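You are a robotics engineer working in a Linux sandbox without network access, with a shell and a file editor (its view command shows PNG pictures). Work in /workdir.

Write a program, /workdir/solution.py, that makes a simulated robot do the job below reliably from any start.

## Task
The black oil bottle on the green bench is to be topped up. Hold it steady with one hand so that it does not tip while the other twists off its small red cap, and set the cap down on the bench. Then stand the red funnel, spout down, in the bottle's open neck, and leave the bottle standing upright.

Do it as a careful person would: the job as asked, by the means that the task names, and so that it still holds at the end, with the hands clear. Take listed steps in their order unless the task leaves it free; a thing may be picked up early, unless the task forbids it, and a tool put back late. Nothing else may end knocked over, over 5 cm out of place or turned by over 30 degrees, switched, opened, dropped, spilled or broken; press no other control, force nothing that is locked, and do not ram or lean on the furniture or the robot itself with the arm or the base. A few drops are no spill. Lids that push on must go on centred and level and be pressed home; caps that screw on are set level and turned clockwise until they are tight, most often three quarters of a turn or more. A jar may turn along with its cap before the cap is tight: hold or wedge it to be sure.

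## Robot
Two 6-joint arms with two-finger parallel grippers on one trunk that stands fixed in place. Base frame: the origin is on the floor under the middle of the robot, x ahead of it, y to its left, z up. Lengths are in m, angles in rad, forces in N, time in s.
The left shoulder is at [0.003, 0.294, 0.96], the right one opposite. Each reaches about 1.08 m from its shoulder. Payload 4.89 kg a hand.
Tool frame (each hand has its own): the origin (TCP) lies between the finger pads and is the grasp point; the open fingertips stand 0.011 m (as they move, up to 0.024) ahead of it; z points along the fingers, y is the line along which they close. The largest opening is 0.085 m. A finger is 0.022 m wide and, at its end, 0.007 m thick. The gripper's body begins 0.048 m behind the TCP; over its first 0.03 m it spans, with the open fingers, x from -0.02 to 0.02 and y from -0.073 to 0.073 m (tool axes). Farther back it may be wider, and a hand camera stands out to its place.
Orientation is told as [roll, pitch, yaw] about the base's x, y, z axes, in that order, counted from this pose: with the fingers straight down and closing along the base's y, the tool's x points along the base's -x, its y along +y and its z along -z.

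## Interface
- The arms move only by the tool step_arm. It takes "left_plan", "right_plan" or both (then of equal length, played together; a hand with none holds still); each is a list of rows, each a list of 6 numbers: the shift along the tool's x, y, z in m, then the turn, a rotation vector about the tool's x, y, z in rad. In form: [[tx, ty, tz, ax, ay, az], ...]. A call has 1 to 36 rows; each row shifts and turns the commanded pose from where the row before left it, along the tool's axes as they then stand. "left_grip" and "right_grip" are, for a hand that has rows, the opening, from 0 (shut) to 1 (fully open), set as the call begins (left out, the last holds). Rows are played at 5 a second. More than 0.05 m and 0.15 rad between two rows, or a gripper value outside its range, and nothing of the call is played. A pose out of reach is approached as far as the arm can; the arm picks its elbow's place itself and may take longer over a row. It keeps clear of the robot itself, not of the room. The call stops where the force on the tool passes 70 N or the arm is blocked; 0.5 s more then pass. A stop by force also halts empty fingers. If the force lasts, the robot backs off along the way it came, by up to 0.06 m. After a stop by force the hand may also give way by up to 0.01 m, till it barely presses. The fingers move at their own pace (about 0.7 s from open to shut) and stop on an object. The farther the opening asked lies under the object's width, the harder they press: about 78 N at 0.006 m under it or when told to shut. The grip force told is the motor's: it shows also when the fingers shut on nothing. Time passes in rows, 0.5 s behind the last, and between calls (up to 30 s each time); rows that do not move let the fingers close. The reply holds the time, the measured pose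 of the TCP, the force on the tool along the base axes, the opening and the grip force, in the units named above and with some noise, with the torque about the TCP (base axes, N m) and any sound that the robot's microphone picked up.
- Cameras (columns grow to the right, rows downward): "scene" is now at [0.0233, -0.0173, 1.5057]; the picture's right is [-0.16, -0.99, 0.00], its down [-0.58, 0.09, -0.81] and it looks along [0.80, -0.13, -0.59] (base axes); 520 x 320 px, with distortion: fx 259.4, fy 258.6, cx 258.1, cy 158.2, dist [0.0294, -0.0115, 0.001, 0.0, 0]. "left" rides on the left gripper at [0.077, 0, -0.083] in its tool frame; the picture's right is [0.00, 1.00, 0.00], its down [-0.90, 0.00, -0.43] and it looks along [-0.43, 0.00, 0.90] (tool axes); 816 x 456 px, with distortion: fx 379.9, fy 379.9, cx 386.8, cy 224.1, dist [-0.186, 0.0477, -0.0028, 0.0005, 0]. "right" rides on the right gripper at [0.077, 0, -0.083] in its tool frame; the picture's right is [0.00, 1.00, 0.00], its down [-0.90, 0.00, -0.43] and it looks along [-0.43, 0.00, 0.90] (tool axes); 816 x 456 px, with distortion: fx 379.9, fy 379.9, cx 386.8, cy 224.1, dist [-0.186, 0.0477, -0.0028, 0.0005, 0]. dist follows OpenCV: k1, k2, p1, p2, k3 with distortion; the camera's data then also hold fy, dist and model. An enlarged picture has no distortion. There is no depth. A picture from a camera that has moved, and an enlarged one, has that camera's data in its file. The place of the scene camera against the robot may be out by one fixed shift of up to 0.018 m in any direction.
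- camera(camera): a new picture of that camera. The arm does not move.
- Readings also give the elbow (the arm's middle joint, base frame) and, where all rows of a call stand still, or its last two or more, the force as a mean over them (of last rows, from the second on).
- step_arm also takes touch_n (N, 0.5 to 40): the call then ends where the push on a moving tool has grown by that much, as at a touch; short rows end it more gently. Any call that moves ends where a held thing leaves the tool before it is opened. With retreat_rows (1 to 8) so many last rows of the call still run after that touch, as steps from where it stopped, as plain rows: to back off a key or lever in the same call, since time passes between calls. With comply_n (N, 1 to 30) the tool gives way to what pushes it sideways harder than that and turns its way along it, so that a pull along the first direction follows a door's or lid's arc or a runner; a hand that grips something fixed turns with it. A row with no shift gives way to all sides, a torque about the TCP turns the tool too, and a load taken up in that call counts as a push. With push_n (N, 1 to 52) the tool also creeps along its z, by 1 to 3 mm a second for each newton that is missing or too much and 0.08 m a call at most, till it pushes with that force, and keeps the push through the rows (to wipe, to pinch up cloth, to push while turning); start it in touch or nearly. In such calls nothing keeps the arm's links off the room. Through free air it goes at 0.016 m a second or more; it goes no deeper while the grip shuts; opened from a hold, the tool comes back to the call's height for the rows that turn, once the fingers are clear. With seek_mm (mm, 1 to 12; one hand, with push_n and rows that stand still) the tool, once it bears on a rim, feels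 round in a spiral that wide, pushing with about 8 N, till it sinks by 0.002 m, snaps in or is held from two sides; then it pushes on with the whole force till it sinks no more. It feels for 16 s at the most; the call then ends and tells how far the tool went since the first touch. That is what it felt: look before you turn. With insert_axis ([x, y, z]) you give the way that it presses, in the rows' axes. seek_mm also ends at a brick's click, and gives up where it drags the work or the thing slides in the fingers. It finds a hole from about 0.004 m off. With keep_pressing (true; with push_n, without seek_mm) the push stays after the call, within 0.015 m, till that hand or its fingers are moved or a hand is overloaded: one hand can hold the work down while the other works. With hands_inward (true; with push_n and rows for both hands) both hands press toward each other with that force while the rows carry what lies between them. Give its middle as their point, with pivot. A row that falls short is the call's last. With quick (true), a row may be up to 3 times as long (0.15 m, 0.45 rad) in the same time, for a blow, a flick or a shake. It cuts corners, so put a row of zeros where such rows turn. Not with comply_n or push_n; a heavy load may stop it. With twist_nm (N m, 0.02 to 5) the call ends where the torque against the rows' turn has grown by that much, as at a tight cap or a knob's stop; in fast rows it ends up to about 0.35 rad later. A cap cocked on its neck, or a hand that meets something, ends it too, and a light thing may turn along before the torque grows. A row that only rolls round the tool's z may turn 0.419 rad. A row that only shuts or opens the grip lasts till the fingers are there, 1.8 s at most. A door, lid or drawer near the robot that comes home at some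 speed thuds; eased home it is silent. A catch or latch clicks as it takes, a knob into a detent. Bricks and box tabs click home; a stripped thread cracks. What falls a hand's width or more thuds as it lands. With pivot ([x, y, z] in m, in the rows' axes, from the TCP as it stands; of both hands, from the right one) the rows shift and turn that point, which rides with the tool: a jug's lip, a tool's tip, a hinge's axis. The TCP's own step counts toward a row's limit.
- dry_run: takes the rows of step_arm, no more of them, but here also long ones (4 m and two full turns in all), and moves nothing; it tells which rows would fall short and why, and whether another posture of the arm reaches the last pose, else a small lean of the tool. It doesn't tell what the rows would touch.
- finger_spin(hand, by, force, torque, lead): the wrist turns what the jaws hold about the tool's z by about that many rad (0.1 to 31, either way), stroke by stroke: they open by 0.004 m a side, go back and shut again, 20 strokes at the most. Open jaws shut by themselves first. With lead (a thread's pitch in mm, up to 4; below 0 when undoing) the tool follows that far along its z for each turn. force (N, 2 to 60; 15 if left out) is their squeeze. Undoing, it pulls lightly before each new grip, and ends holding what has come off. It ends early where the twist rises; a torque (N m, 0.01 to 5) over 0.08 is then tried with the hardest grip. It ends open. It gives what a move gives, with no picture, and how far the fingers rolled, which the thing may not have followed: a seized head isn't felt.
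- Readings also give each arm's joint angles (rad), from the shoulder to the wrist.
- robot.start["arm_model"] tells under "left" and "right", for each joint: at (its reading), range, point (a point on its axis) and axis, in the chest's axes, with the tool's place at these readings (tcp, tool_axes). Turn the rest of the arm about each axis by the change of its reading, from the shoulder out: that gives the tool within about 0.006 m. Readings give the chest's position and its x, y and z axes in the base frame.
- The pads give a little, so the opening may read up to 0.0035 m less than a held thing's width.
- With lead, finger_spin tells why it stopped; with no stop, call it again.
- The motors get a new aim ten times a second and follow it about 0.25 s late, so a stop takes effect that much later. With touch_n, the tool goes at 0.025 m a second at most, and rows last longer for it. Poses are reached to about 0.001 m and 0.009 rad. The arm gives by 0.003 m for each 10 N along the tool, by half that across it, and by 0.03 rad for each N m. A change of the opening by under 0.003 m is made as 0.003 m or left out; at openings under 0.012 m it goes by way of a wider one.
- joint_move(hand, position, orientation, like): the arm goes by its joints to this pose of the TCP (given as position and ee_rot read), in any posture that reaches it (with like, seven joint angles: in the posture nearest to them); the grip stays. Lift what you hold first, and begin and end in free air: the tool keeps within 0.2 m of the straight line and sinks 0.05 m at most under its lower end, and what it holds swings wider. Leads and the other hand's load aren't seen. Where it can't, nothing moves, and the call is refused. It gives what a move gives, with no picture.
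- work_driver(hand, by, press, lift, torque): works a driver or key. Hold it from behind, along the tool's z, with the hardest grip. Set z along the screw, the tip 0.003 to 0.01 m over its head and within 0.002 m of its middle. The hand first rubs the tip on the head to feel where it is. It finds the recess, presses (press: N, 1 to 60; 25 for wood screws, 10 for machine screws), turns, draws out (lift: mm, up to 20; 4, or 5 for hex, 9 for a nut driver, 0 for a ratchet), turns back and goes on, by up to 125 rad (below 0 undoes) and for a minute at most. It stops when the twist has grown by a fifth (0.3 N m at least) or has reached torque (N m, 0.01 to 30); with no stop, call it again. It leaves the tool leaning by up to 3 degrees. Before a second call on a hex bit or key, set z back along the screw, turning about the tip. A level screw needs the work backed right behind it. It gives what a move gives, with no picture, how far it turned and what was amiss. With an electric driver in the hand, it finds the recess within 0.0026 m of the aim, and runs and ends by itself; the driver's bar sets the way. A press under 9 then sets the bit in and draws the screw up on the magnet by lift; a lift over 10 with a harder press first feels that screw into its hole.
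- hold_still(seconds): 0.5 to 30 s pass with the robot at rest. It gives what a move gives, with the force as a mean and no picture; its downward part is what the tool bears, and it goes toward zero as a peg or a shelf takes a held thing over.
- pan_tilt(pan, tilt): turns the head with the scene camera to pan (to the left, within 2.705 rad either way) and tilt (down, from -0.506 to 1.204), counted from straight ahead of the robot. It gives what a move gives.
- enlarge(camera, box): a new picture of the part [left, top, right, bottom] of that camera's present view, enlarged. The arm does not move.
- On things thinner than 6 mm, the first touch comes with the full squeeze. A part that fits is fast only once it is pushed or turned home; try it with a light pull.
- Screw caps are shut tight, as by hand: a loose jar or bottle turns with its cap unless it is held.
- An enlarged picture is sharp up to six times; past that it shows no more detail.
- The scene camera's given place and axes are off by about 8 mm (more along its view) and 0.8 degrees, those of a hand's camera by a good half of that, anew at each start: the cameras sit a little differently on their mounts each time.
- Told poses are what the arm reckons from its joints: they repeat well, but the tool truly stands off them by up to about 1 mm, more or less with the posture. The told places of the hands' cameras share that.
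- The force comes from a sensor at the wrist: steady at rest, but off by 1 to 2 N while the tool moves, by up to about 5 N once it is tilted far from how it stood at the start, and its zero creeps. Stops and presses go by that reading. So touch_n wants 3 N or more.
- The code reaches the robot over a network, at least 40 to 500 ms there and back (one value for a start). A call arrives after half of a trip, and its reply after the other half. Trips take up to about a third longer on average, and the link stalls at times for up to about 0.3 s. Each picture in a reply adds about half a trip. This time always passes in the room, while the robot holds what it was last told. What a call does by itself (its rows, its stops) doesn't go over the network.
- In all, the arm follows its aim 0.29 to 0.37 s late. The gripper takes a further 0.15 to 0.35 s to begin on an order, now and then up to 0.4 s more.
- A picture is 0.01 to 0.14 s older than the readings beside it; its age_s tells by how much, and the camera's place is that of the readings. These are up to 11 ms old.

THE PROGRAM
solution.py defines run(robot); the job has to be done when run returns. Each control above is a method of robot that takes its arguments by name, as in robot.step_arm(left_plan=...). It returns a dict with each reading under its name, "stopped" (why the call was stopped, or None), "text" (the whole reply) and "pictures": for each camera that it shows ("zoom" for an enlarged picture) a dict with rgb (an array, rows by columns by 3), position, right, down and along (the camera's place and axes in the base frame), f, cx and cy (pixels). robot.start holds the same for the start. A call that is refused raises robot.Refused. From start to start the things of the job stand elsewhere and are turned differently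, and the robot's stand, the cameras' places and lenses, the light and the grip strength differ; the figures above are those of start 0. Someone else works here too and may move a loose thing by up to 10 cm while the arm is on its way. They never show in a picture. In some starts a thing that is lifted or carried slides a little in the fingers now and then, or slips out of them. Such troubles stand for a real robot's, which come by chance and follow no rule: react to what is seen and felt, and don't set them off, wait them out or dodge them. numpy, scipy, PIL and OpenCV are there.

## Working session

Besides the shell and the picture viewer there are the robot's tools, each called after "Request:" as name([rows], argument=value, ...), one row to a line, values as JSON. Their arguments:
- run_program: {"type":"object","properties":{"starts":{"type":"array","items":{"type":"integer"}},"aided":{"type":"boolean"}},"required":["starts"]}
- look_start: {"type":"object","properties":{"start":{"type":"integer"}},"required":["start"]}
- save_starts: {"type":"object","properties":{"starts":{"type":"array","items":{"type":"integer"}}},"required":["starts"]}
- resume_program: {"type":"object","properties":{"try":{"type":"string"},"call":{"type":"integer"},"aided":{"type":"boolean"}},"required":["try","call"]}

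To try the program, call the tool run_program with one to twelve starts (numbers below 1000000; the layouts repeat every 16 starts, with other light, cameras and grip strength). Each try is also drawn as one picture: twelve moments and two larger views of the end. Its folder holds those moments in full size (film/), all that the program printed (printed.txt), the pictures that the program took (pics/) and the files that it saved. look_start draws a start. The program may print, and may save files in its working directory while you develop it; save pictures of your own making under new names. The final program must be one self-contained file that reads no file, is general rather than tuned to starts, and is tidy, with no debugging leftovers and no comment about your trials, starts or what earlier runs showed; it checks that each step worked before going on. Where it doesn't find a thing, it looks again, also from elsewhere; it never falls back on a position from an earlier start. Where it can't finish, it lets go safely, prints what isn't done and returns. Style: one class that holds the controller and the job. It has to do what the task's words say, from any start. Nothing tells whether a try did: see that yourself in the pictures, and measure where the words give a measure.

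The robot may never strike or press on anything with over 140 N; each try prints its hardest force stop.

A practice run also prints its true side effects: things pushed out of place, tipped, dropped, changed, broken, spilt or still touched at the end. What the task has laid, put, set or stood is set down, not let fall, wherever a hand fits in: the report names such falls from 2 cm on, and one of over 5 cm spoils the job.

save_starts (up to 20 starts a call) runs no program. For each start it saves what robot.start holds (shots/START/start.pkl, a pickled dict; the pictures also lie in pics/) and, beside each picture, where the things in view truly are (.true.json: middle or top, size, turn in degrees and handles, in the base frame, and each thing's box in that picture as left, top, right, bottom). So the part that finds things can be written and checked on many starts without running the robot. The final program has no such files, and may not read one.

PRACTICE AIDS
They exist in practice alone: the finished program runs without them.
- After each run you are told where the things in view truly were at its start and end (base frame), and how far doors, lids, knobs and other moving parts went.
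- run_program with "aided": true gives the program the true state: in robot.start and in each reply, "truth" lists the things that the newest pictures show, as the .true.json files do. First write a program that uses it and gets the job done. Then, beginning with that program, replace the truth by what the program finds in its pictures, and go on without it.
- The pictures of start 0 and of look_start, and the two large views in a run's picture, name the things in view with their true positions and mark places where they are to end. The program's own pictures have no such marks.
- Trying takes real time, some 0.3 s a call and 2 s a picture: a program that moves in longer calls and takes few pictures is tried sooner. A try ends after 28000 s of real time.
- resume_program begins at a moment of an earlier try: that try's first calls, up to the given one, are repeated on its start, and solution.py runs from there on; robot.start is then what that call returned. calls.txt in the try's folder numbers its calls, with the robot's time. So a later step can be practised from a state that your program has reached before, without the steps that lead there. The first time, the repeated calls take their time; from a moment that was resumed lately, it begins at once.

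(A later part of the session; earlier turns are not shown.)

View /workdir/runs/033_start109/film.png

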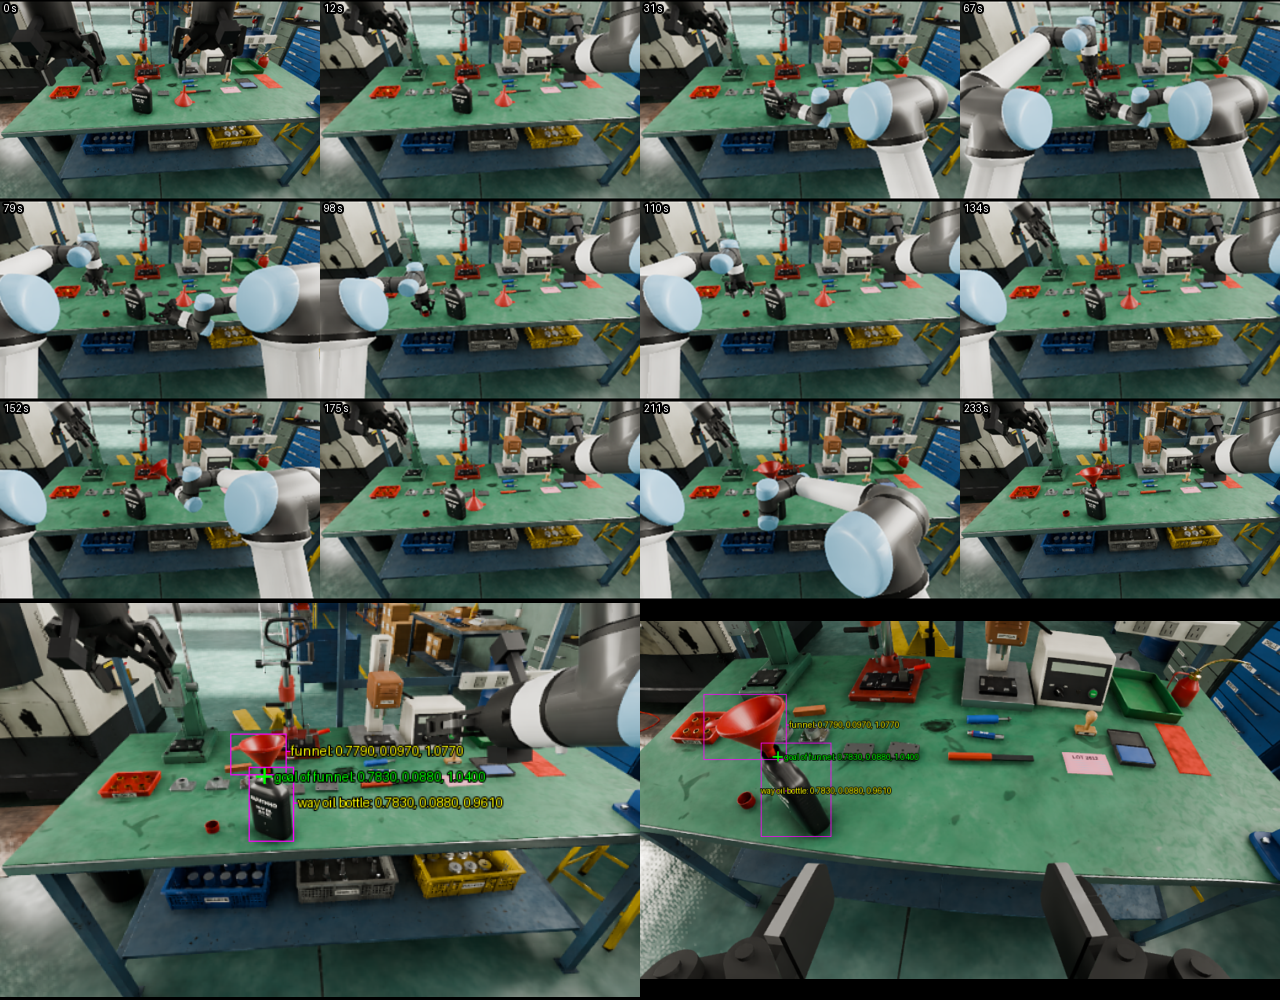

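```bash
cd /workdir && wc -l dev/main.py && sed -n 1,420p dev/main.py
```

```text
1104 dev/main.py
"""Open the oil bottle and stand the funnel in its neck.

The right hand holds the bottle while the left one twists the cap off and sets it down.
The right hand then takes the funnel by its spout, turns it over and lowers it into the neck.
Things are located by fitting their outlines to the pictures of the two hand cameras.
"""
import itertools
import warnings
from types import SimpleNamespace

import cv2
import numpy as np
from scipy.optimize import minimize
from scipy.spatial.transform import Rotation

HANDS = ("left", "right")
OTHER = {"left": "right", "right": "left"}
UP = np.array([0.0, 0.0, 1.0])
FINGERS_DOWN = np.diag([-1.0, 1.0, -1.0])
BENCH = 0.85
TURNING_HEIGHT = BENCH + 0.17
BENCH_X = np.arange(0.5, 1.3, 0.005)
BENCH_Y = np.arange(-0.7, 0.8, 0.005)

# The left arm; the right one is its mirror image.
ARM_BASE = np.array([0.06, 0.42, 0.96])
UPPER_ARM, FOREARM, WRIST_OFFSET, WRIST_LINK, TOOL_LENGTH = 0.425, 0.392, 0.134, 0.1, 0.242
FULL_STRETCH, EASY_STRETCH = 0.808, 0.79
FULL_BEND, EASY_BEND, ROLL_LIMIT = (0.15, 2.55), (0.3, 2.28), 3.03
OPEN = 0.085
CAMERA_PLACE = np.array([0.077, 0.0, -0.083])
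CAMERA_TILT = 0.445
# Palm, body, camera and wrist as boxes (lowest and highest corner) in the tool frame.
HAND_BOXES = np.array([
    [[-0.020, -0.040, -0.080], [0.020, 0.040, -0.048]],
    [[-0.040, -0.050, -0.190], [0.040, 0.050, -0.078]],
    [[0.040, -0.022, -0.115], [0.097, 0.022, -0.074]],
    [[-0.055, -0.055, -0.300], [0.055, 0.055, -0.190]]])
# Edges of a finger pad (start, end, brighter side), with y counted from the pad's face.
PAD_EDGES = np.array([
    [[11.0, 1.4, -24.0], [11.0, 1.4, 6.0], [0, 1, 0]],
    [[11.0, 6.7, -24.0], [11.0, 6.7, 1.0], [0, -1, 0]],
    [[11.0, 0.0, -24.0], [11.0, 0.0, 6.0], [-1, 0, 0]],
    [[-10.8, 0.0, -20.0], [-10.8, 0.0, 6.0], [-1, 0, 0]],
    [[-9.0, 0.0, -26.4], [9.0, 0.0, -26.4], [0, 0, 1]],
    [[-6.0, 0.0, 10.9], [6.0, 0.0, 10.9], [0, 0, 1]]]) / 1000

BOTTLE_WIDTH, NECK_TOP = 0.056, 0.223
CAP_WIDTH, CAP_HEIGHT, CAP_SEAT = 0.039, 0.0225, 0.203
FUNNEL_HEIGHT, FUNNEL_RADIUS, FUNNEL_SEAT = 0.125, 0.08, 0.067
SPOUT_GRIP, SPOUT_WIDTH = 0.089, 0.018


def unit(v):
    return np.asarray(v, float) / np.linalg.norm(v)


def distance(a, b):
    return float(np.linalg.norm(np.subtract(a, b)))


def rotation(vector):
    return cv2.Rodrigues(np.asarray(vector, float))[0]


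def rotation_vector(R):
    return Rotation.from_matrix(R).as_rotvec()


def yaw(angle):
    return rotation(angle * UP)


def wrap(angle):
    return (angle + np.pi) % (2 * np.pi) - np.pi


def ramp(x, zero, one):
    return np.clip((x - zero) / (one - zero), 0, 1)


def aim(heading, dip, roll=0.0):
    """Tool axes that point to heading and dip below level; at roll 0 the camera is on top."""
    z = np.array([np.cos(heading) * np.cos(dip), np.sin(heading) * np.cos(dip), -np.sin(dip)])
    y = np.array([np.sin(heading), -np.cos(heading), 0.0])
    return np.column_stack([np.cross(y, z), y, z]) @ yaw(roll)


def frame(p, R):
    return SimpleNamespace(p=np.asarray(p, float), R=R)


def compose(outer, inner):
    return frame(outer.p + outer.R @ inner.p, outer.R @ inner.R)


def inverse(pose):
    return frame(-pose.R.T @ pose.p, pose.R.T)


def raised(pose, height):
    return frame(pose.p + height * UP, pose.R)


def drawn_back(pose, length):
    return frame(pose.p - length * pose.R[:, 2], pose.R)


def between(start, end, step, turn):
    """Evenly spaced poses that lead from start (left out) to end."""
    swing = rotation_vector(start.R.T @ end.R)
    count = int(np.ceil(max(distance(start.p, end.p) / step, np.linalg.norm(swing) / turn, 1)))
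    return [frame(start.p + (end.p - start.p) * part, start.R @ rotation(swing * part))
            for part in np.arange(1, count + 1) / count]


def solve_arm(hand, pose, posture):
    """Joint angles, stretch and first wrist joint; posture -1 has the wrist flipped over."""
    mirror = np.diag([1.0, 1.0 if hand == "left" else -1.0, 1.0])
    x, _, z = (mirror @ pose.R).T
    wrist = mirror @ pose.p - TOOL_LENGTH * z - ARM_BASE
    offset = min(WRIST_OFFSET / np.hypot(*wrist[:2]), 1.0)
    swing = np.arctan2(wrist[1], wrist[0]) + np.arcsin(offset)
    outward = np.array([np.cos(swing), np.sin(swing), 0.0])
    normal = np.array([-outward[1], outward[0], 0.0])
    link = posture * np.cross(z, normal)
    bend = np.arctan2(posture * np.linalg.norm(link), -z @ normal)
    link /= np.linalg.norm(link) + 1e-12
    wrist -= WRIST_LINK * link
    stretch = np.hypot(wrist @ outward, wrist[2])
    cosine = (stretch ** 2 - UPPER_ARM ** 2 - FOREARM ** 2) / (2 * UPPER_ARM * FOREARM)
    elbow = np.arccos(np.clip(cosine, -1, 1))
    shoulder = (np.arctan2(wrist @ outward, wrist[2])
                - np.arctan2(FOREARM * np.sin(elbow), UPPER_ARM + FOREARM * np.cos(elbow)))
    pitch = 1.8 + wrap(shoulder + elbow + np.pi / 2 - np.arctan2(link @ outward, link[2]) - 1.8)
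    roll = np.arctan2(np.cross(link, x) @ z, -link @ x)
    return SimpleNamespace(joints=[-swing, shoulder, 0.0, elbow, pitch, bend, roll],
                           stretch=stretch, wrist=mirror @ (wrist + ARM_BASE))


def finger_boxes(gap):
    """Pads and their linkages as boxes in the tool frame."""
    half, ahead = gap / 2, 0.013 * np.sqrt(max(1 - gap / OPEN, 0))
    boxes = np.array([[[-0.012, half, -0.030], [0.012, half + 0.014, 0.012 + ahead]],
                      [[-0.020, half - 0.005, -0.075], [0.020, half + 0.032, ahead - 0.026]]])
    return np.concatenate([boxes, np.sort(boxes * [1, -1, 1], axis=1)])


def lowest(boxes, pose):
    return pose.p[2] + (boxes * pose.R[2]).min(axis=1).sum(axis=1).min()


def box_points(box, pose, count=2):
    grid = np.meshgrid(*np.linspace(*box, count).T)
    return np.reshape(grid, (3, -1)).T @ pose.R.T + pose.p


def section(height, half_length, half_width=None, corner=None):
    """A level circle, or a rectangle with rounded corners."""
    half_width = half_width or half_length
    corner = corner or half_width
    angles = (np.arange(24) + 0.5) * np.pi / 12
    outward = np.column_stack([np.cos(angles), np.sin(angles)])
    flat = corner * outward + np.sign(outward) * [half_length - corner, half_width - corner]
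    return np.column_stack([flat, np.full(len(flat), height)])


def loft(colour, *sections):
    """A shape: a list of convex pieces, each with its colour, that join the sections."""
    return [(colour, np.vstack([section(*low), section(*high)]))
            for low, high in zip(sections, sections[1:])]


def placed(shape, pose):
    return [(colour, points @ pose.R.T + pose.p) for colour, points in shape]


def surface(pieces):
    """Points spread over the sides of lofted pieces."""
    points = []
    for _, piece in pieces:
        low, high = np.split(piece, 2)
        rings = np.linspace(low, high, 2 + int(distance(low[0], high[0]) / 0.02))
        points.append(np.linspace(rings, np.roll(rings, 1, axis=1), 4)[:3].reshape(-1, 3))
    return np.unique(np.round(np.vstack(points) / 0.005), axis=0) * 0.005


BODY = loft("black", (0.001, 0.0565, 0.0265, 0.018), (0.136, 0.0565, 0.0265, 0.018),
            (0.155, 0.0555, 0.025, 0.0165), (0.17, 0.042, 0.022, 0.02), (0.185, 0.027, 0.021),
            (0.196, 0.0155))
SHUT_BOTTLE = BODY + loft("red", (CAP_SEAT, CAP_WIDTH / 2), (CAP_SEAT + CAP_HEIGHT, CAP_WIDTH / 2))
OPEN_BOTTLE = BODY + loft("black", (0.196, 0.0165), (NECK_TOP, 0.0165))
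CAP = loft("red", (0.0, CAP_WIDTH / 2), (CAP_HEIGHT, CAP_WIDTH / 2))
FUNNEL = loft("red", (0.0, 0.0575), (0.004, 0.0575), (0.072, 0.008), (FUNNEL_HEIGHT, 0.0062))
BOTTLE_POINTS = surface(OPEN_BOTTLE)


def standing(x, y, heading=0.0):
    return frame([x, y, BENCH], yaw(heading))


def lying(x, y, heading):
    """The funnel resting on its rim and the tip of its spout, which points to heading."""
    R = aim(heading, 0.39)
    return frame(np.array([x, y, BENCH + 0.04]) - 0.035 * R[:, 2], R)


def seated(bottle, sink=0.0, nod=0.0, lean=0.0):
    """The funnel sitting in the bottle's neck."""
    neck = frame(bottle.p + (NECK_TOP - sink) * UP, FINGERS_DOWN @ rotation([nod, lean, 0.0]))
    return drawn_back(neck, FUNNEL_SEAT)


def project(view, points):
    local = (points - view.origin) @ view.axes.T
    pixels = view.focal * local[..., :2] / np.maximum(local[..., 2:], 0.01) + view.centre
    return np.clip(pixels, -4000, 4000)


def sample(image, pixels):
    pixels = pixels.astype(np.float32)
    return cv2.remap(image, pixels[..., 0], pixels[..., 1], cv2.INTER_LINEAR)


def fill(mask, pixels, value):
    cv2.fillConvexPoly(mask, cv2.convexHull((pixels * 16).astype(np.int32)), value, cv2.LINE_8, 4)


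def blank(view, points):
    """Take the outline of the points, and a little more, out of what the view shows."""
    if ((points - view.origin) @ view.axes[2]).min() > 0.01:
        pixels = np.vstack([project(view, points) + nudge
                            for nudge in itertools.product((-3, 3), repeat=2)])
        for image in (view.seen, *view.evidence.values()):
            fill(image, pixels, 0)


def outlines(view, pieces, margin=0):
    """For each colour, the pixels that the pieces cover within a window of the view."""
    pixels = [project(view, points) for _, points in pieces]
    corners, size = np.vstack(pixels), view.seen.shape[::-1]
    low = np.clip(corners.min(0) - margin, 0, size).astype(int)
    high = np.clip(corners.max(0) + margin + 2, 0, size).astype(int)
    masks = {}
    if (high > low).all():
        for (colour, _), outline in zip(pieces, pixels):
            mask = masks.setdefault(colour, np.zeros((high - low)[::-1], np.uint8))
            fill(mask, outline - low, 1)
    return masks, np.s_[low[1]:high[1], low[0]:high[0]]


def support(views, pieces):
    """Sum of the evidence for the pieces' colours inside their outlines."""
    total = 0.0
    for view in views:
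        masks, window = outlines(view, pieces)
        total += sum(cv2.mean(view.evidence[colour][window], mask)[0] * cv2.countNonZero(mask)
                     for colour, mask in masks.items())
    return total


def coverage(views, pieces):
    """Share of the right colour inside the outlines, and its share just outside them."""
    hits, areas = np.zeros(2), np.zeros(2)
    for view in views:
        masks, window = outlines(view, pieces, margin=10)
        for colour, mask in masks.items():
            rim = cv2.dilate(mask, np.ones((15, 15))) - cv2.dilate(mask, np.ones((5, 5)))
            zones = np.array([mask, rim]) * view.seen[window]
            hits += (zones * view.colours[colour][window]).sum(axis=(1, 2))
            areas += zones.sum(axis=(1, 2))
    return hits / areas if areas.min() > 150 else np.zeros(2)


def climb(score, start, steps):
    """The parameters near start at which score is highest."""
    best = np.array(start, float)
    simplex = np.vstack([np.zeros(len(best)), np.eye(len(best))]) - 0.25
    for scale in np.outer([1.0, 0.3], steps):
        found = minimize(lambda u: -score(best + u * scale), simplex[0], method="Nelder-Mead",
                         options={"initial_simplex": simplex, "xatol": 0.05, "fatol": np.inf})
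        best = best + found.x * scale
    return best


def fit(views, shape, pose_of, starts, steps):
    """The pose, among those that pose_of(*parameters) gives, whose outline matches best."""
    def score(parameters):
        return support(views, placed(shape, pose_of(*parameters)))

    pose = pose_of(*max((climb(score, start, steps) for start in starts), key=score))
    pose.cover, outside = coverage(views, placed(shape, pose))
    pose.contrast = pose.cover - outside
    return pose


def clearest(fits, least):
    return max((pose for pose in fits if pose.contrast > least), key=lambda pose: pose.contrast,
               default=None)


def likely_places(views, probes, count):
    """Places on the bench above which the views show the probes' colours at their heights."""
    x, y = np.meshgrid(BENCH_X, BENCH_Y, indexing="ij")
    merit = sum(sample(cv2.blur(view.evidence[colour], (9, 9)),
                       project(view, np.dstack([x, y, np.full_like(x, BENCH + height)])))
                for view in views for colour, height in probes)
    merit = cv2.blur(merit, (3, 3))
    for _ in range(count):
        best = np.unravel_index(merit.argmax(), merit.shape)
        if merit[best] <= 0:
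            return
        yield x[best], y[best]
        merit[np.hypot(x - x[best], y - y[best]) < 0.07] = 0


class OilBottleJob:
    """Controller and job. A step that can't be done raises RuntimeError."""

    def __init__(self, robot):
        self.robot = robot
        self.state = robot.start
        self.mount = {hand: np.zeros(3) for hand in HANDS}
        self.load = dict.fromkeys(HANDS)
        self.bottle_shape = SHUT_BOTTLE
        self.bottle = self.funnel = self.cap = None
        self.measured_foot = self.room = None
        self.undone = []

    # ---- The job ----

    def run(self):
        steps = [(self.prepare, "find the bottle and the funnel"),
                 (self.hold_bottle, "hold the bottle"),
                 (self.twist_cap_off, "twist the cap off"),
                 (self.set_cap_down, "set the cap down"),
                 (self.seat_funnel, "stand the funnel in the neck")]
        for index, (step, _) in enumerate(steps):
            try:
                step()
            except (RuntimeError, self.robot.Refused) as reason:
                self.let_go()
                self.undone.append(f"{', '.join(name for _, name in steps[index:])} ({reason})")
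                break
        if self.undone:
            print(f"Not done: {'; '.join(self.undone)}.")
        else:
            print("Done: the cap is on the bench and the funnel stands in the upright bottle.")

    def prepare(self):
        self.travel("left", self.lookout("left"))
        self.set_posture("right", -1)
        for hand in HANDS:
            self.calibrate(hand, [self.robot.start["pictures"][hand], self.picture(hand)])
        self.survey()

    def hold_bottle(self):
        """Get the bottle into the right hand, standing where both arms can work on it."""
        self.set_posture("right", -1)
        self.measured_foot = None
        for _ in range(8):
            grip, shift = self.plan_bottle()
            hand = grip.hand
            if self.close_in(grip, lambda: self.track_bottle(self.look(*HANDS)), self.bottle):
                held = self.squeeze(hand, grip.width)
                if held and shift is not None:
                    held = self.carry_bottle(hand, shift)
                    self.set_gap(hand, grip.width + 0.012)
                    held = held and grip.steadies and self.squeeze(hand, grip.width)
                if held:
                    return
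            self.withdraw(hand)
            self.survey()
        raise RuntimeError("the bottle could not be gripped")

    def carry_bottle(self, hand, shift):
        """Lift the bottle just off the bench, shift and turn it, and stand it down again."""
        start, grip = self.pose(hand), compose(inverse(self.bottle), self.pose(hand))
        path = [compose(pose, grip) for pose in self.bottle_path(shift)]
        carried = (self.move(hand, raised(start, 0.008), step=0.004)
                   and self.follow(hand, [raised(pose, 0.008) for pose in path]))
        here = self.pose(hand)
        self.move(hand, raised(here, start.p[2] - here.p[2] - 0.004), step=0.003, touch_n=6)
        self.bottle = compose(frame([*here.p[:2], start.p[2]], here.R), inverse(grip))
        return carried

    def twist_cap_off(self):
        R = aim(np.arctan2(*(self.bottle.p - ARM_BASE)[1::-1]), np.pi / 2, np.pi)
        top = (CAP_SEAT + CAP_HEIGHT - 0.001) * UP
        for torque in (2.0, 2.5, 3.0, 4.0, 5.0):
            if not self.holds("right", BOTTLE_WIDTH):
                raise RuntimeError("the hold on the bottle was lost")
            self.travel("left", frame(self.bottle.p + top + 0.042 * UP, R))
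            for _ in range(2):
                if not self.centre_on_cap():
                    if self.measured_foot is None:
                        raise RuntimeError("the cap is not to be seen on the bottle")
                    self.bottle_shape = OPEN_BOTTLE
                    return
                self.move("left", frame(self.bottle.p + top, R), step=0.008, touch_n=8)
            self.call("finger_spin", hand="left", by=-7.5, force=40, torque=torque, lead=-3)
            if self.holds("left", CAP_WIDTH) and self.lift_cap():
                self.bottle_shape = OPEN_BOTTLE
                return
            self.set_gap("left", OPEN)
            self.move("left", frame(self.bottle.p + top + 0.042 * UP, self.pose("left").R))
        raise RuntimeError("the cap did not come off")

    def lift_cap(self):
        here = self.pose("left")
        if self.move("left", raised(here, 0.035), step=0.007, touch_n=10) and self.laden("left"):
            self.load["left"] = SimpleNamespace(
                shape=CAP, pose=frame([0, 0, CAP_HEIGHT], FINGERS_DOWN),
                rest=frame([*here.p[:2], BENCH + CAP_HEIGHT], here.R))
        return self.load["left"] is not None

    def set_cap_down(self):
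        """Set the cap down; if it slips out on the way, pick it up and set it down anew."""
        for _ in range(4):
            placed_well = self.load["left"] and self.put_down("left")
```

```bash
cd /workdir && sed -n 420,800p dev/main.py
```

```text
            placed_well = self.load["left"] and self.put_down("left")
            self.withdraw("right")
            if placed_well and self.track_cap():
                return
            self.cap = self.search(self.find_cap)
            grip = self.cap and self.plan_cap_grip()
            if not grip:
                break
            if self.close_in(grip, self.track_cap, self.cap) and self.grasp(grip, CAP):
                self.cap = None
                self.lift_cap()
            if not self.load["left"]:
                self.withdraw("left")
        if not (self.load["left"] and self.put_down("left")):
            self.undone.append("set the cap down (it slipped out and could not be taken again)")

    def seat_funnel(self):
        self.survey()
        for _ in range(8):
            self.set_posture("right", -1 if self.funnel.R[2, 2] > 0.5 else 1)
            grip = self.plan_funnel_grip()
            goal = self.plan_insertion(self.bottle, inverse(grip.pose))
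            if goal is None:
                self.hold_bottle()
            else:
                backdrop = self.watch_neck(goal)
                if self.close_in(grip, self.track_funnel, self.funnel) and self.grasp(grip, FUNNEL):
                    self.funnel = None
                    if not (self.turn_over(goal) and self.insert_funnel(goal, backdrop)):
                        self.put_down("right")
            self.withdraw("right")
            self.survey()
            if self.funnel.p[2] > BENCH + NECK_TOP:
                return
        raise RuntimeError("the funnel does not stand in the neck")

    def turn_over(self, goal):
        """Lift the funnel and turn its spout down, low over an open part of the bench."""
        here, spot = self.pose("right"), self.plan_put_down("right")
        self.load["right"].rest = spot
        turned = self.rolled("right", raised(spot, TURNING_HEIGHT - spot.p[2]),
                             0.85 * self.roll("right", goal))
        return (self.move("right", raised(here, 0.065), step=0.015)
                and self.travel("right", turned, step=0.03))

    def insert_funnel(self, goal, backdrop):
        """Lower the spout into the neck and let go; False if the funnel is still in hand."""
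        load, stop = self.load["right"], drawn_back(raised(goal, 0.04), 0.08)
        for _ in range(8):
            if not (self.travel("right", stop, step=0.03) and self.track_insertion(backdrop)):
                return False
            goal = self.plan_insertion(self.bottle, load.pose, goal)
            if goal is None:
                return False
            stop = raised(goal, 0.04)
            if distance(stop.p, self.pose("right").p) > 0.005:
                continue
            self.move("right", raised(goal, 0.035))
            self.move("right", goal, step=0.004, touch_n=4)
            if self.track_insertion(backdrop) and self.spout_is_in_neck():
                for gap in (0.021, 0.027, 0.035, 0.045, 0.055, 0.065, 0.075, OPEN):
                    self.set_gap("right", gap)
                self.load["right"], self.funnel = None, seated(self.bottle)
                return True
            self.measured_foot = None
            self.move("right", stop, step=0.01)
        return False

    def spout_is_in_neck(self):
        funnel = compose(self.pose("right"), self.load["right"].pose)
        tip = drawn_back(funnel, -FUNNEL_HEIGHT).p - self.bottle.p
        return np.hypot(*tip[:2]) < 0.01 and tip[2] < NECK_TOP - 0.005

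    def let_go(self):
        """Set down what is held and take both hands away, as far as that can be done."""
        for hand in HANDS:
            try:
                if self.load[hand]:
                    self.put_down(hand)
                self.withdraw(hand)
            except (RuntimeError, self.robot.Refused) as reason:
                print(f"The {hand} hand could not be cleared ({reason}).")

    # ---- Handling ----

    def close_in(self, grip, track, thing):
        """Approach a grip in stages, looking at each; False if the thing has been moved."""
        for back, allowed in ((0.13, 0.02), (0.065, 0.012), (0.0, 0.009)):
            go = self.travel if back > 0.1 else self.move
            if not go(grip.hand, drawn_back(compose(thing, grip.pose), back), step=0.03):
                return False
            before, thing = thing, track()
            if thing is None or distance(thing.p, before.p) > allowed:
                return False
        return self.move(grip.hand, compose(thing, grip.pose), step=0.005)

    def squeeze(self, hand, width):
        self.set_gap(hand, width + 0.005)
        self.set_gap(hand, width - 0.009)
        return self.holds(hand, width)

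    def holds(self, hand, width):
        return abs(self.gap(hand) - width) < 0.007 and self.state[hand + "_grasp_force"] > 5

    def laden(self, hand):
        return 0.006 < self.gap(hand) and self.state[hand + "_grasp_force"] > 5

    def grasp(self, grip, shape):
        """Shut the hand on the cap or the funnel's spout, and note what it then carries."""
        self.set_gap(grip.hand, grip.width + 0.012)
        self.set_gap(grip.hand, 0.0)
        held = self.laden(grip.hand) and self.gap(grip.hand) < grip.width + 0.006
        if held:
            self.load[grip.hand] = SimpleNamespace(shape=shape, pose=inverse(grip.pose),
                                                   rest=self.pose(grip.hand))
        return held

    def put_down(self, hand):
        """Set the load on a free part of the bench; False if it left the hand before."""
        load = self.load[hand]
        if self.laden(hand):
            spot = self.plan_put_down(hand)
            stops = [raised(spot, 0.045)]
            if load.shape is FUNNEL:
                stops.insert(0, self.rolled(hand, raised(spot, TURNING_HEIGHT - spot.p[2]),
                                            0.85 * self.roll(hand, self.pose(hand))))
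            if all(self.travel(hand, stop, step=0.03) for stop in stops):
                self.move(hand, raised(spot, -0.02), step=0.004, touch_n=4)
            elif self.laden(hand):
                raise RuntimeError("the way to the bench is blocked")
        landed = self.laden(hand)
        if landed and load.shape is CAP:
            self.cap = standing(*self.pose(hand).p[:2])
        self.load[hand] = None
        self.set_gap(hand, self.gap(hand) + 0.008)
        self.withdraw(hand)
        return landed

    def withdraw(self, hand):
        """Open the hand and draw it back from what it is near."""
        if self.gap(hand) < OPEN - 0.003:
            self.set_gap(hand, OPEN)
        here = self.pose(hand)
        back = here.R[:, 2] * [1, 1, here.R[2, 2] < 0]
        if self.clearance(hand, here, self.obstacles()) < 0.06:
            self.move(hand, frame(here.p - 0.11 * back, here.R), step=0.02)

    # ---- Planning ----

    def lookout(self, hand, offset=(0.0, 0.0, 0.0)):
        """A pose from which the hand's camera overlooks the bench."""
        side = 1 if hand == "left" else -1
        place = (np.array([0.45, 0.25, 1.4]) + offset) * [1, side, 1]
        return self.camera_pose(hand, place, -0.1 * side, 0.75 if self.posture(hand) > 0 else 0.92)

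    def camera_pose(self, hand, place, heading, dip):
        if self.posture(hand) > 0:
            R = aim(heading, dip + CAMERA_TILT, np.pi)
        else:
            R = aim(heading, dip - CAMERA_TILT)
        return frame(place - R @ CAMERA_PLACE, R)

    def watch_neck(self, insertion):
        """Aim the left camera at the neck from the side; tell which pixels are red already."""
        across = np.arctan2(insertion.R[1, 2], insertion.R[0, 2]) - np.pi / 2
        target = self.bottle.p + 0.3 * UP - 0.03 * insertion.R[:, 2]
        for turn, dip in itertools.product((0.0, 0.2, 0.4, 0.6, 0.8), (0.6, 0.45)):
            place = target - 0.32 * aim(across + turn, dip)[:, 2]
            pose = self.camera_pose("left", place, across + turn, dip)
            if self.reaches("left", pose) and self.travel("left", pose):
                red = self.view("left").colours["red"] > 0.3
                return cv2.dilate(red.astype(np.uint8), np.ones((5, 5))) > 0
        raise RuntimeError("the neck can't be watched")

    def bottle_grips(self):
        """Grips in the bottle's frame: those that steady it first, then those that move it."""
        kinds = [("right", 0.0, 0.0, 0.02, 0.1)]
        kinds += [("left", dip, np.pi, 0.03, 0.118) for dip in (0.7, 0.5, 0.9)]
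        kinds += [("right", dip, 0.0, 0.035, 0.115) for dip in (0.3, 0.55)]
        for (hand, dip, roll, short, height), end in itertools.product(kinds, (0.0, np.pi)):
            pose = frame(yaw(end) @ [-short, 0.0, height], aim(end, dip, roll))
            yield SimpleNamespace(hand=hand, pose=pose, width=BOTTLE_WIDTH, steadies=dip == 0)
        for heading in np.arange(12 if self.bottle_shape is SHUT_BOTTLE else 0) * np.pi / 6:
            pose = frame((CAP_SEAT + 0.014) * UP, aim(heading, 0.5, np.pi))
            yield SimpleNamespace(hand="left", pose=pose, width=CAP_WIDTH, steadies=False)

    def bottle_path(self, shift, step=0.015):
        """The bottle's poses along a shift (x, y, turn)."""
        count = int(np.ceil(max(np.hypot(*shift[:2]) / step, abs(shift[2]) / (5 * step), 1)))
        return [frame(self.bottle.p + [x, y, 0.0], yaw(turn) @ self.bottle.R)
                for x, y, turn in np.linspace(np.zeros(3), shift, count + 1)[1:]]

    def plan_bottle(self):
        """A grip, and the least shift (None if none is needed) that makes the job possible."""
        funnel = surface(placed(FUNNEL, self.funnel))
        grips = [grip for grip in self.bottle_grips()
                 if self.can_grip(grip.hand, compose(self.bottle, grip.pose), funnel)]
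        holds = [grip for grip in self.bottle_grips() if grip.steadies]
        for grip in grips:
            if grip.steadies and self.workable(self.bottle, grip, funnel, FULL_STRETCH - 0.005):
                return grip, None
        for stretch, room in ((EASY_STRETCH, 0.065), (FULL_STRETCH - 0.009, 0.05)):
            for grip, shift in itertools.product(grips, self.bottle_shifts(stretch, room)):
                path = self.bottle_path(shift, step=0.05)
                end = compose(path[-1], grip.pose)
                if (self.room_around(path[-1]) > room and self.reaches(grip.hand, end, stretch)
                        and any(self.workable(path[-1], hold, funnel, stretch)
                                for hold in ([grip] if grip.steadies else holds))
                        and self.can_grip(grip.hand, end, funnel)
                        and self.can_carry(grip, path, funnel)):
                    return grip, shift
        raise RuntimeError("the bottle can't be brought to where both hands reach it")

    def bottle_shifts(self, stretch, room):
        """Shifts to bare places where the left hand reaches the cap, the smallest first."""
        offsets = [(x, y) for x in np.arange(-30, 15) * 0.01 for y in np.arange(-15, 20) * 0.02
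                   if self.room_at(self.bottle.p + [x, y, 0.0]) > room
                   and self.cap_in_reach(self.bottle.p + [x, y, 0.0], stretch)]
        return sorted(((x, y, turn) for x, y in offsets for turn in np.arange(-12, 13) * 0.22),
                      key=lambda shift: np.hypot(*shift[:2]) + 0.06 * abs(shift[2]))

    def cap_in_reach(self, foot, stretch):
        above = frame(foot + (CAP_SEAT + CAP_HEIGHT + 0.04) * UP, FINGERS_DOWN)
        return solve_arm("left", above, 1).stretch < stretch

    def workable(self, bottle, hold, funnel, stretch):
        """Whether a bottle standing so can be held, opened and given the funnel."""
        return (self.cap_in_reach(bottle.p, stretch)
                and distance(bottle.p, self.funnel.p) > 0.17
                and self.can_grip("right", compose(bottle, hold.pose), funnel, stretch)
                and self.plan_insertion(bottle, inverse(self.spout_grip()),
                                        stretch=stretch, margin=0.016) is not None)

    def can_grip(self, hand, pose, obstacles, stretch=FULL_STRETCH):
        """Whether the open hand can come to the pose along its fingers."""
        return all(self.reaches(hand, drawn_back(pose, back), stretch)
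                   and self.clearance(hand, drawn_back(pose, back), obstacles) > 0.018
                   for back in (0.0, 0.065, 0.13))

    def can_carry(self, grip, path, funnel):
        poses = [compose(bottle, grip.pose) for bottle in path]
        return (min(map(self.room_around, path)) > min(0.045, self.room_around(self.bottle) - 0.005)
                and self.passable(grip.hand, [compose(self.bottle, grip.pose)] + poses)
                and all(self.clearance(grip.hand, pose, funnel) > 0.018 for pose in poses))

    def plan_cap_grip(self):
        obstacles = self.obstacles(without=CAP)
        for dip, heading in itertools.product((np.pi / 2, 1.2, 0.9), (0.0, -0.8, 0.8, -1.5, 1.5)):
            grip = frame((0.026 + 0.003 * np.cos(dip)) * UP, aim(heading, dip, np.pi))
            if self.can_grip("left", compose(self.cap, grip), obstacles):
                return SimpleNamespace(hand="left", pose=grip, width=CAP_WIDTH)
        return None

    @staticmethod
    def spout_grip(heading=0.0, dip=0.1, ahead=0.008):
        """A grip on the spout, in the funnel's frame, with the camera on the tip's side."""
        R = aim(heading, dip)
        return frame(SPOUT_GRIP * UP - ahead * R[:, 2], R)

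    def plan_funnel_grip(self):
        obstacles, options = self.obstacles(without=FUNNEL), []
        for heading, dip, ahead in itertools.product(np.arange(48) * np.pi / 24,
                                                     (0.1, -0.1, -0.3), (0.008, 0.012)):
            grip = self.spout_grip(heading, dip, ahead)
            pose = compose(self.funnel, grip)
            fingers = np.concatenate([finger_boxes(OPEN), finger_boxes(SPOUT_WIDTH)])
            if (lowest(fingers, pose) > BENCH + 0.002 and self.can_grip("right", pose, obstacles)):
                bend = solve_arm("right", pose, self.posture("right")).joints[5]
                room = min(self.clearance("right", pose, obstacles), 0.1)
                cost = abs(abs(bend) - np.pi / 2) - 15 * room - 10 * dip + 50 * ahead
                options.append((cost, grip))
        if not options:
            raise RuntimeError("the funnel's spout is out of reach")
        grip = min(options, key=lambda option: option[0])[1]
        return SimpleNamespace(hand="right", pose=grip, width=SPOUT_WIDTH)

    def plan_insertion(self, bottle, in_hand, former=None, stretch=FULL_STRETCH, margin=0.006):
        """The tool pose that has the funnel's tip in the neck, or None if there is none."""
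        axis = in_hand.R[:, 2]
        tip = in_hand.p + FUNNEL_HEIGHT * axis
        depth = min(tip[0] - 0.015, 0.03)
        if depth < 0.007:
            return None
        body = BOTTLE_POINTS @ bottle.R.T + bottle.p
        upright = np.arctan2(axis[2], axis[0])
        best, least = None, np.inf
        headings = np.arange(-3, 16) * 0.1
        for heading, (lean, twist) in itertools.product(headings, (
                (0.0, 0.0), (0.0, 0.06), (0.0, -0.06), (0.0, 0.12), (0.0, -0.12), (0.12, 0.12),
                (0.12, -0.12))):
            R = aim(heading, upright + lean, np.pi + twist)
            cost = np.hypot(lean, twist)
            if former is not None:
                change = np.linalg.norm(rotation_vector(former.R.T @ R))
                cost += 0.5 * change if change < 0.6 else np.inf
            pose = frame(bottle.p + (NECK_TOP - depth) * UP - R @ tip, R)
            if cost < least and all(self.reaches("right", stop, stretch) for stop in (
                    pose, raised(pose, 0.04), drawn_back(raised(pose, 0.04), 0.08))):
                room = self.clearance("right", pose, body, HAND_BOXES)
                cost += 10 * max(0.025 - room, 0)
                if room > margin and cost < least:
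                    best, least = pose, cost
        return best

    def plan_put_down(self, hand):
        """A tool pose, near to where the load was taken, that rests it on open bench."""
        rest, obstacles = self.load[hand].rest, self.obstacles()
        spots = [frame(rest.p + [x, y, 0.0], rest.R)
                 for x, y in itertools.product(np.arange(-15, 16) * 0.02, repeat=2)]
        if hand == "left":
            spots = [spot for spot in spots if spot.p[1] > self.bottle.p[1] + 0.1
                     or self.pose("right").p[2] > BENCH + 0.3]
        spots.sort(key=lambda spot: distance(spot.p, rest.p) - 3 * min(self.room_at(spot.p), 0.11))
        for spot in spots:
            stops = spot, raised(spot, TURNING_HEIGHT - spot.p[2])
            if self.room_at(spot.p) > 0.06 and all(
                    self.reaches(hand, stop) and self.clearance(hand, stop, obstacles) > 0.05
                    for stop in stops):
                return spot
        raise RuntimeError("there is no free place on the bench")

    def reaches(self, hand, pose, stretch=FULL_STRETCH, bends=EASY_BEND):
        arm = solve_arm(hand, pose, self.posture(hand))
        pitch, bend, roll = arm.joints[4:]
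        return (0.25 < arm.stretch < stretch and -1.1 < pitch < 4.7 and abs(roll) < ROLL_LIMIT
                and bends[0] < abs(bend) < bends[1] and arm.wrist[2] > BENCH + 0.1)

    def passable(self, hand, poses):
        """Whether the arm can run through the poses without its wrist having to jump."""
        joints = [solve_arm(hand, pose, self.posture(hand)).joints for pose in poses]
        return (all(self.reaches(hand, pose, FULL_STRETCH + 0.005, FULL_BEND) for pose in poses[1:])
                and np.abs(np.diff(joints, axis=0)).max() < 1.0)

    def obstacles(self, without=None):
        things = [(self.bottle_shape, self.bottle), (CAP, self.cap), (FUNNEL, self.funnel)]
        return np.vstack([np.zeros((1, 3))] + [surface(placed(shape, pose)) for shape, pose in things
                                               if pose is not None and shape is not without])

    def clearance(self, hand, pose, points, boxes=None):
        """Distance of the hand (open, unless boxes are given) and its wrist from the points."""
        if boxes is None:
            boxes = np.concatenate([HAND_BOXES, finger_boxes(OPEN)])
        local = ((points - pose.p) @ pose.R)[:, None]
        outside = np.maximum(np.maximum(boxes[:, 0] - local, local - boxes[:, 1]), 0)
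        wrist = solve_arm(hand, pose, self.posture(hand)).wrist
        return min(np.sqrt((outside ** 2).sum(2).min()),
                   np.linalg.norm(points - wrist, axis=1).min() - 0.075,
                   np.inf if lowest(HAND_BOXES, pose) > BENCH + 0.015 else 0.0)

    def room_at(self, point):
        """Radius of the bare bench around a point."""
        row, column = np.searchsorted(BENCH_X, point[0]), np.searchsorted(BENCH_Y, point[1])
        room = self.room[min(row, len(BENCH_X) - 1), min(column, len(BENCH_Y) - 1)]
        if self.funnel is not None:
            room = min(room, distance(self.funnel.p[:2], point[:2]) - FUNNEL_RADIUS)
        return room

    def room_around(self, bottle):
        return min(self.room_at(bottle.p + along * bottle.R[:, 0]) for along in (-0.03, 0.03))

    # ---- Moving ----

    def call(self, control, **arguments):
        self.state = getattr(self.robot, control)(**arguments)
        return self.state

    def pose(self, hand):
        turn = Rotation.from_euler("xyz", self.state[hand + "_ee_rot"]).as_matrix()
        return frame(self.state[hand + "_position"], turn @ FINGERS_DOWN)

    def gap(self, hand):
        return self.state[hand + "_finger_gap"]

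    def posture(self, hand):
        return 1 if self.state[hand + "_joint angles"][5] > 0 else -1

    def hand_boxes(self, hand):
        return np.concatenate([HAND_BOXES, finger_boxes(self.gap(hand))])

    def set_gap(self, hand, gap):
        self.call("step_arm", **{hand + "_plan": [[0.0] * 6],
```

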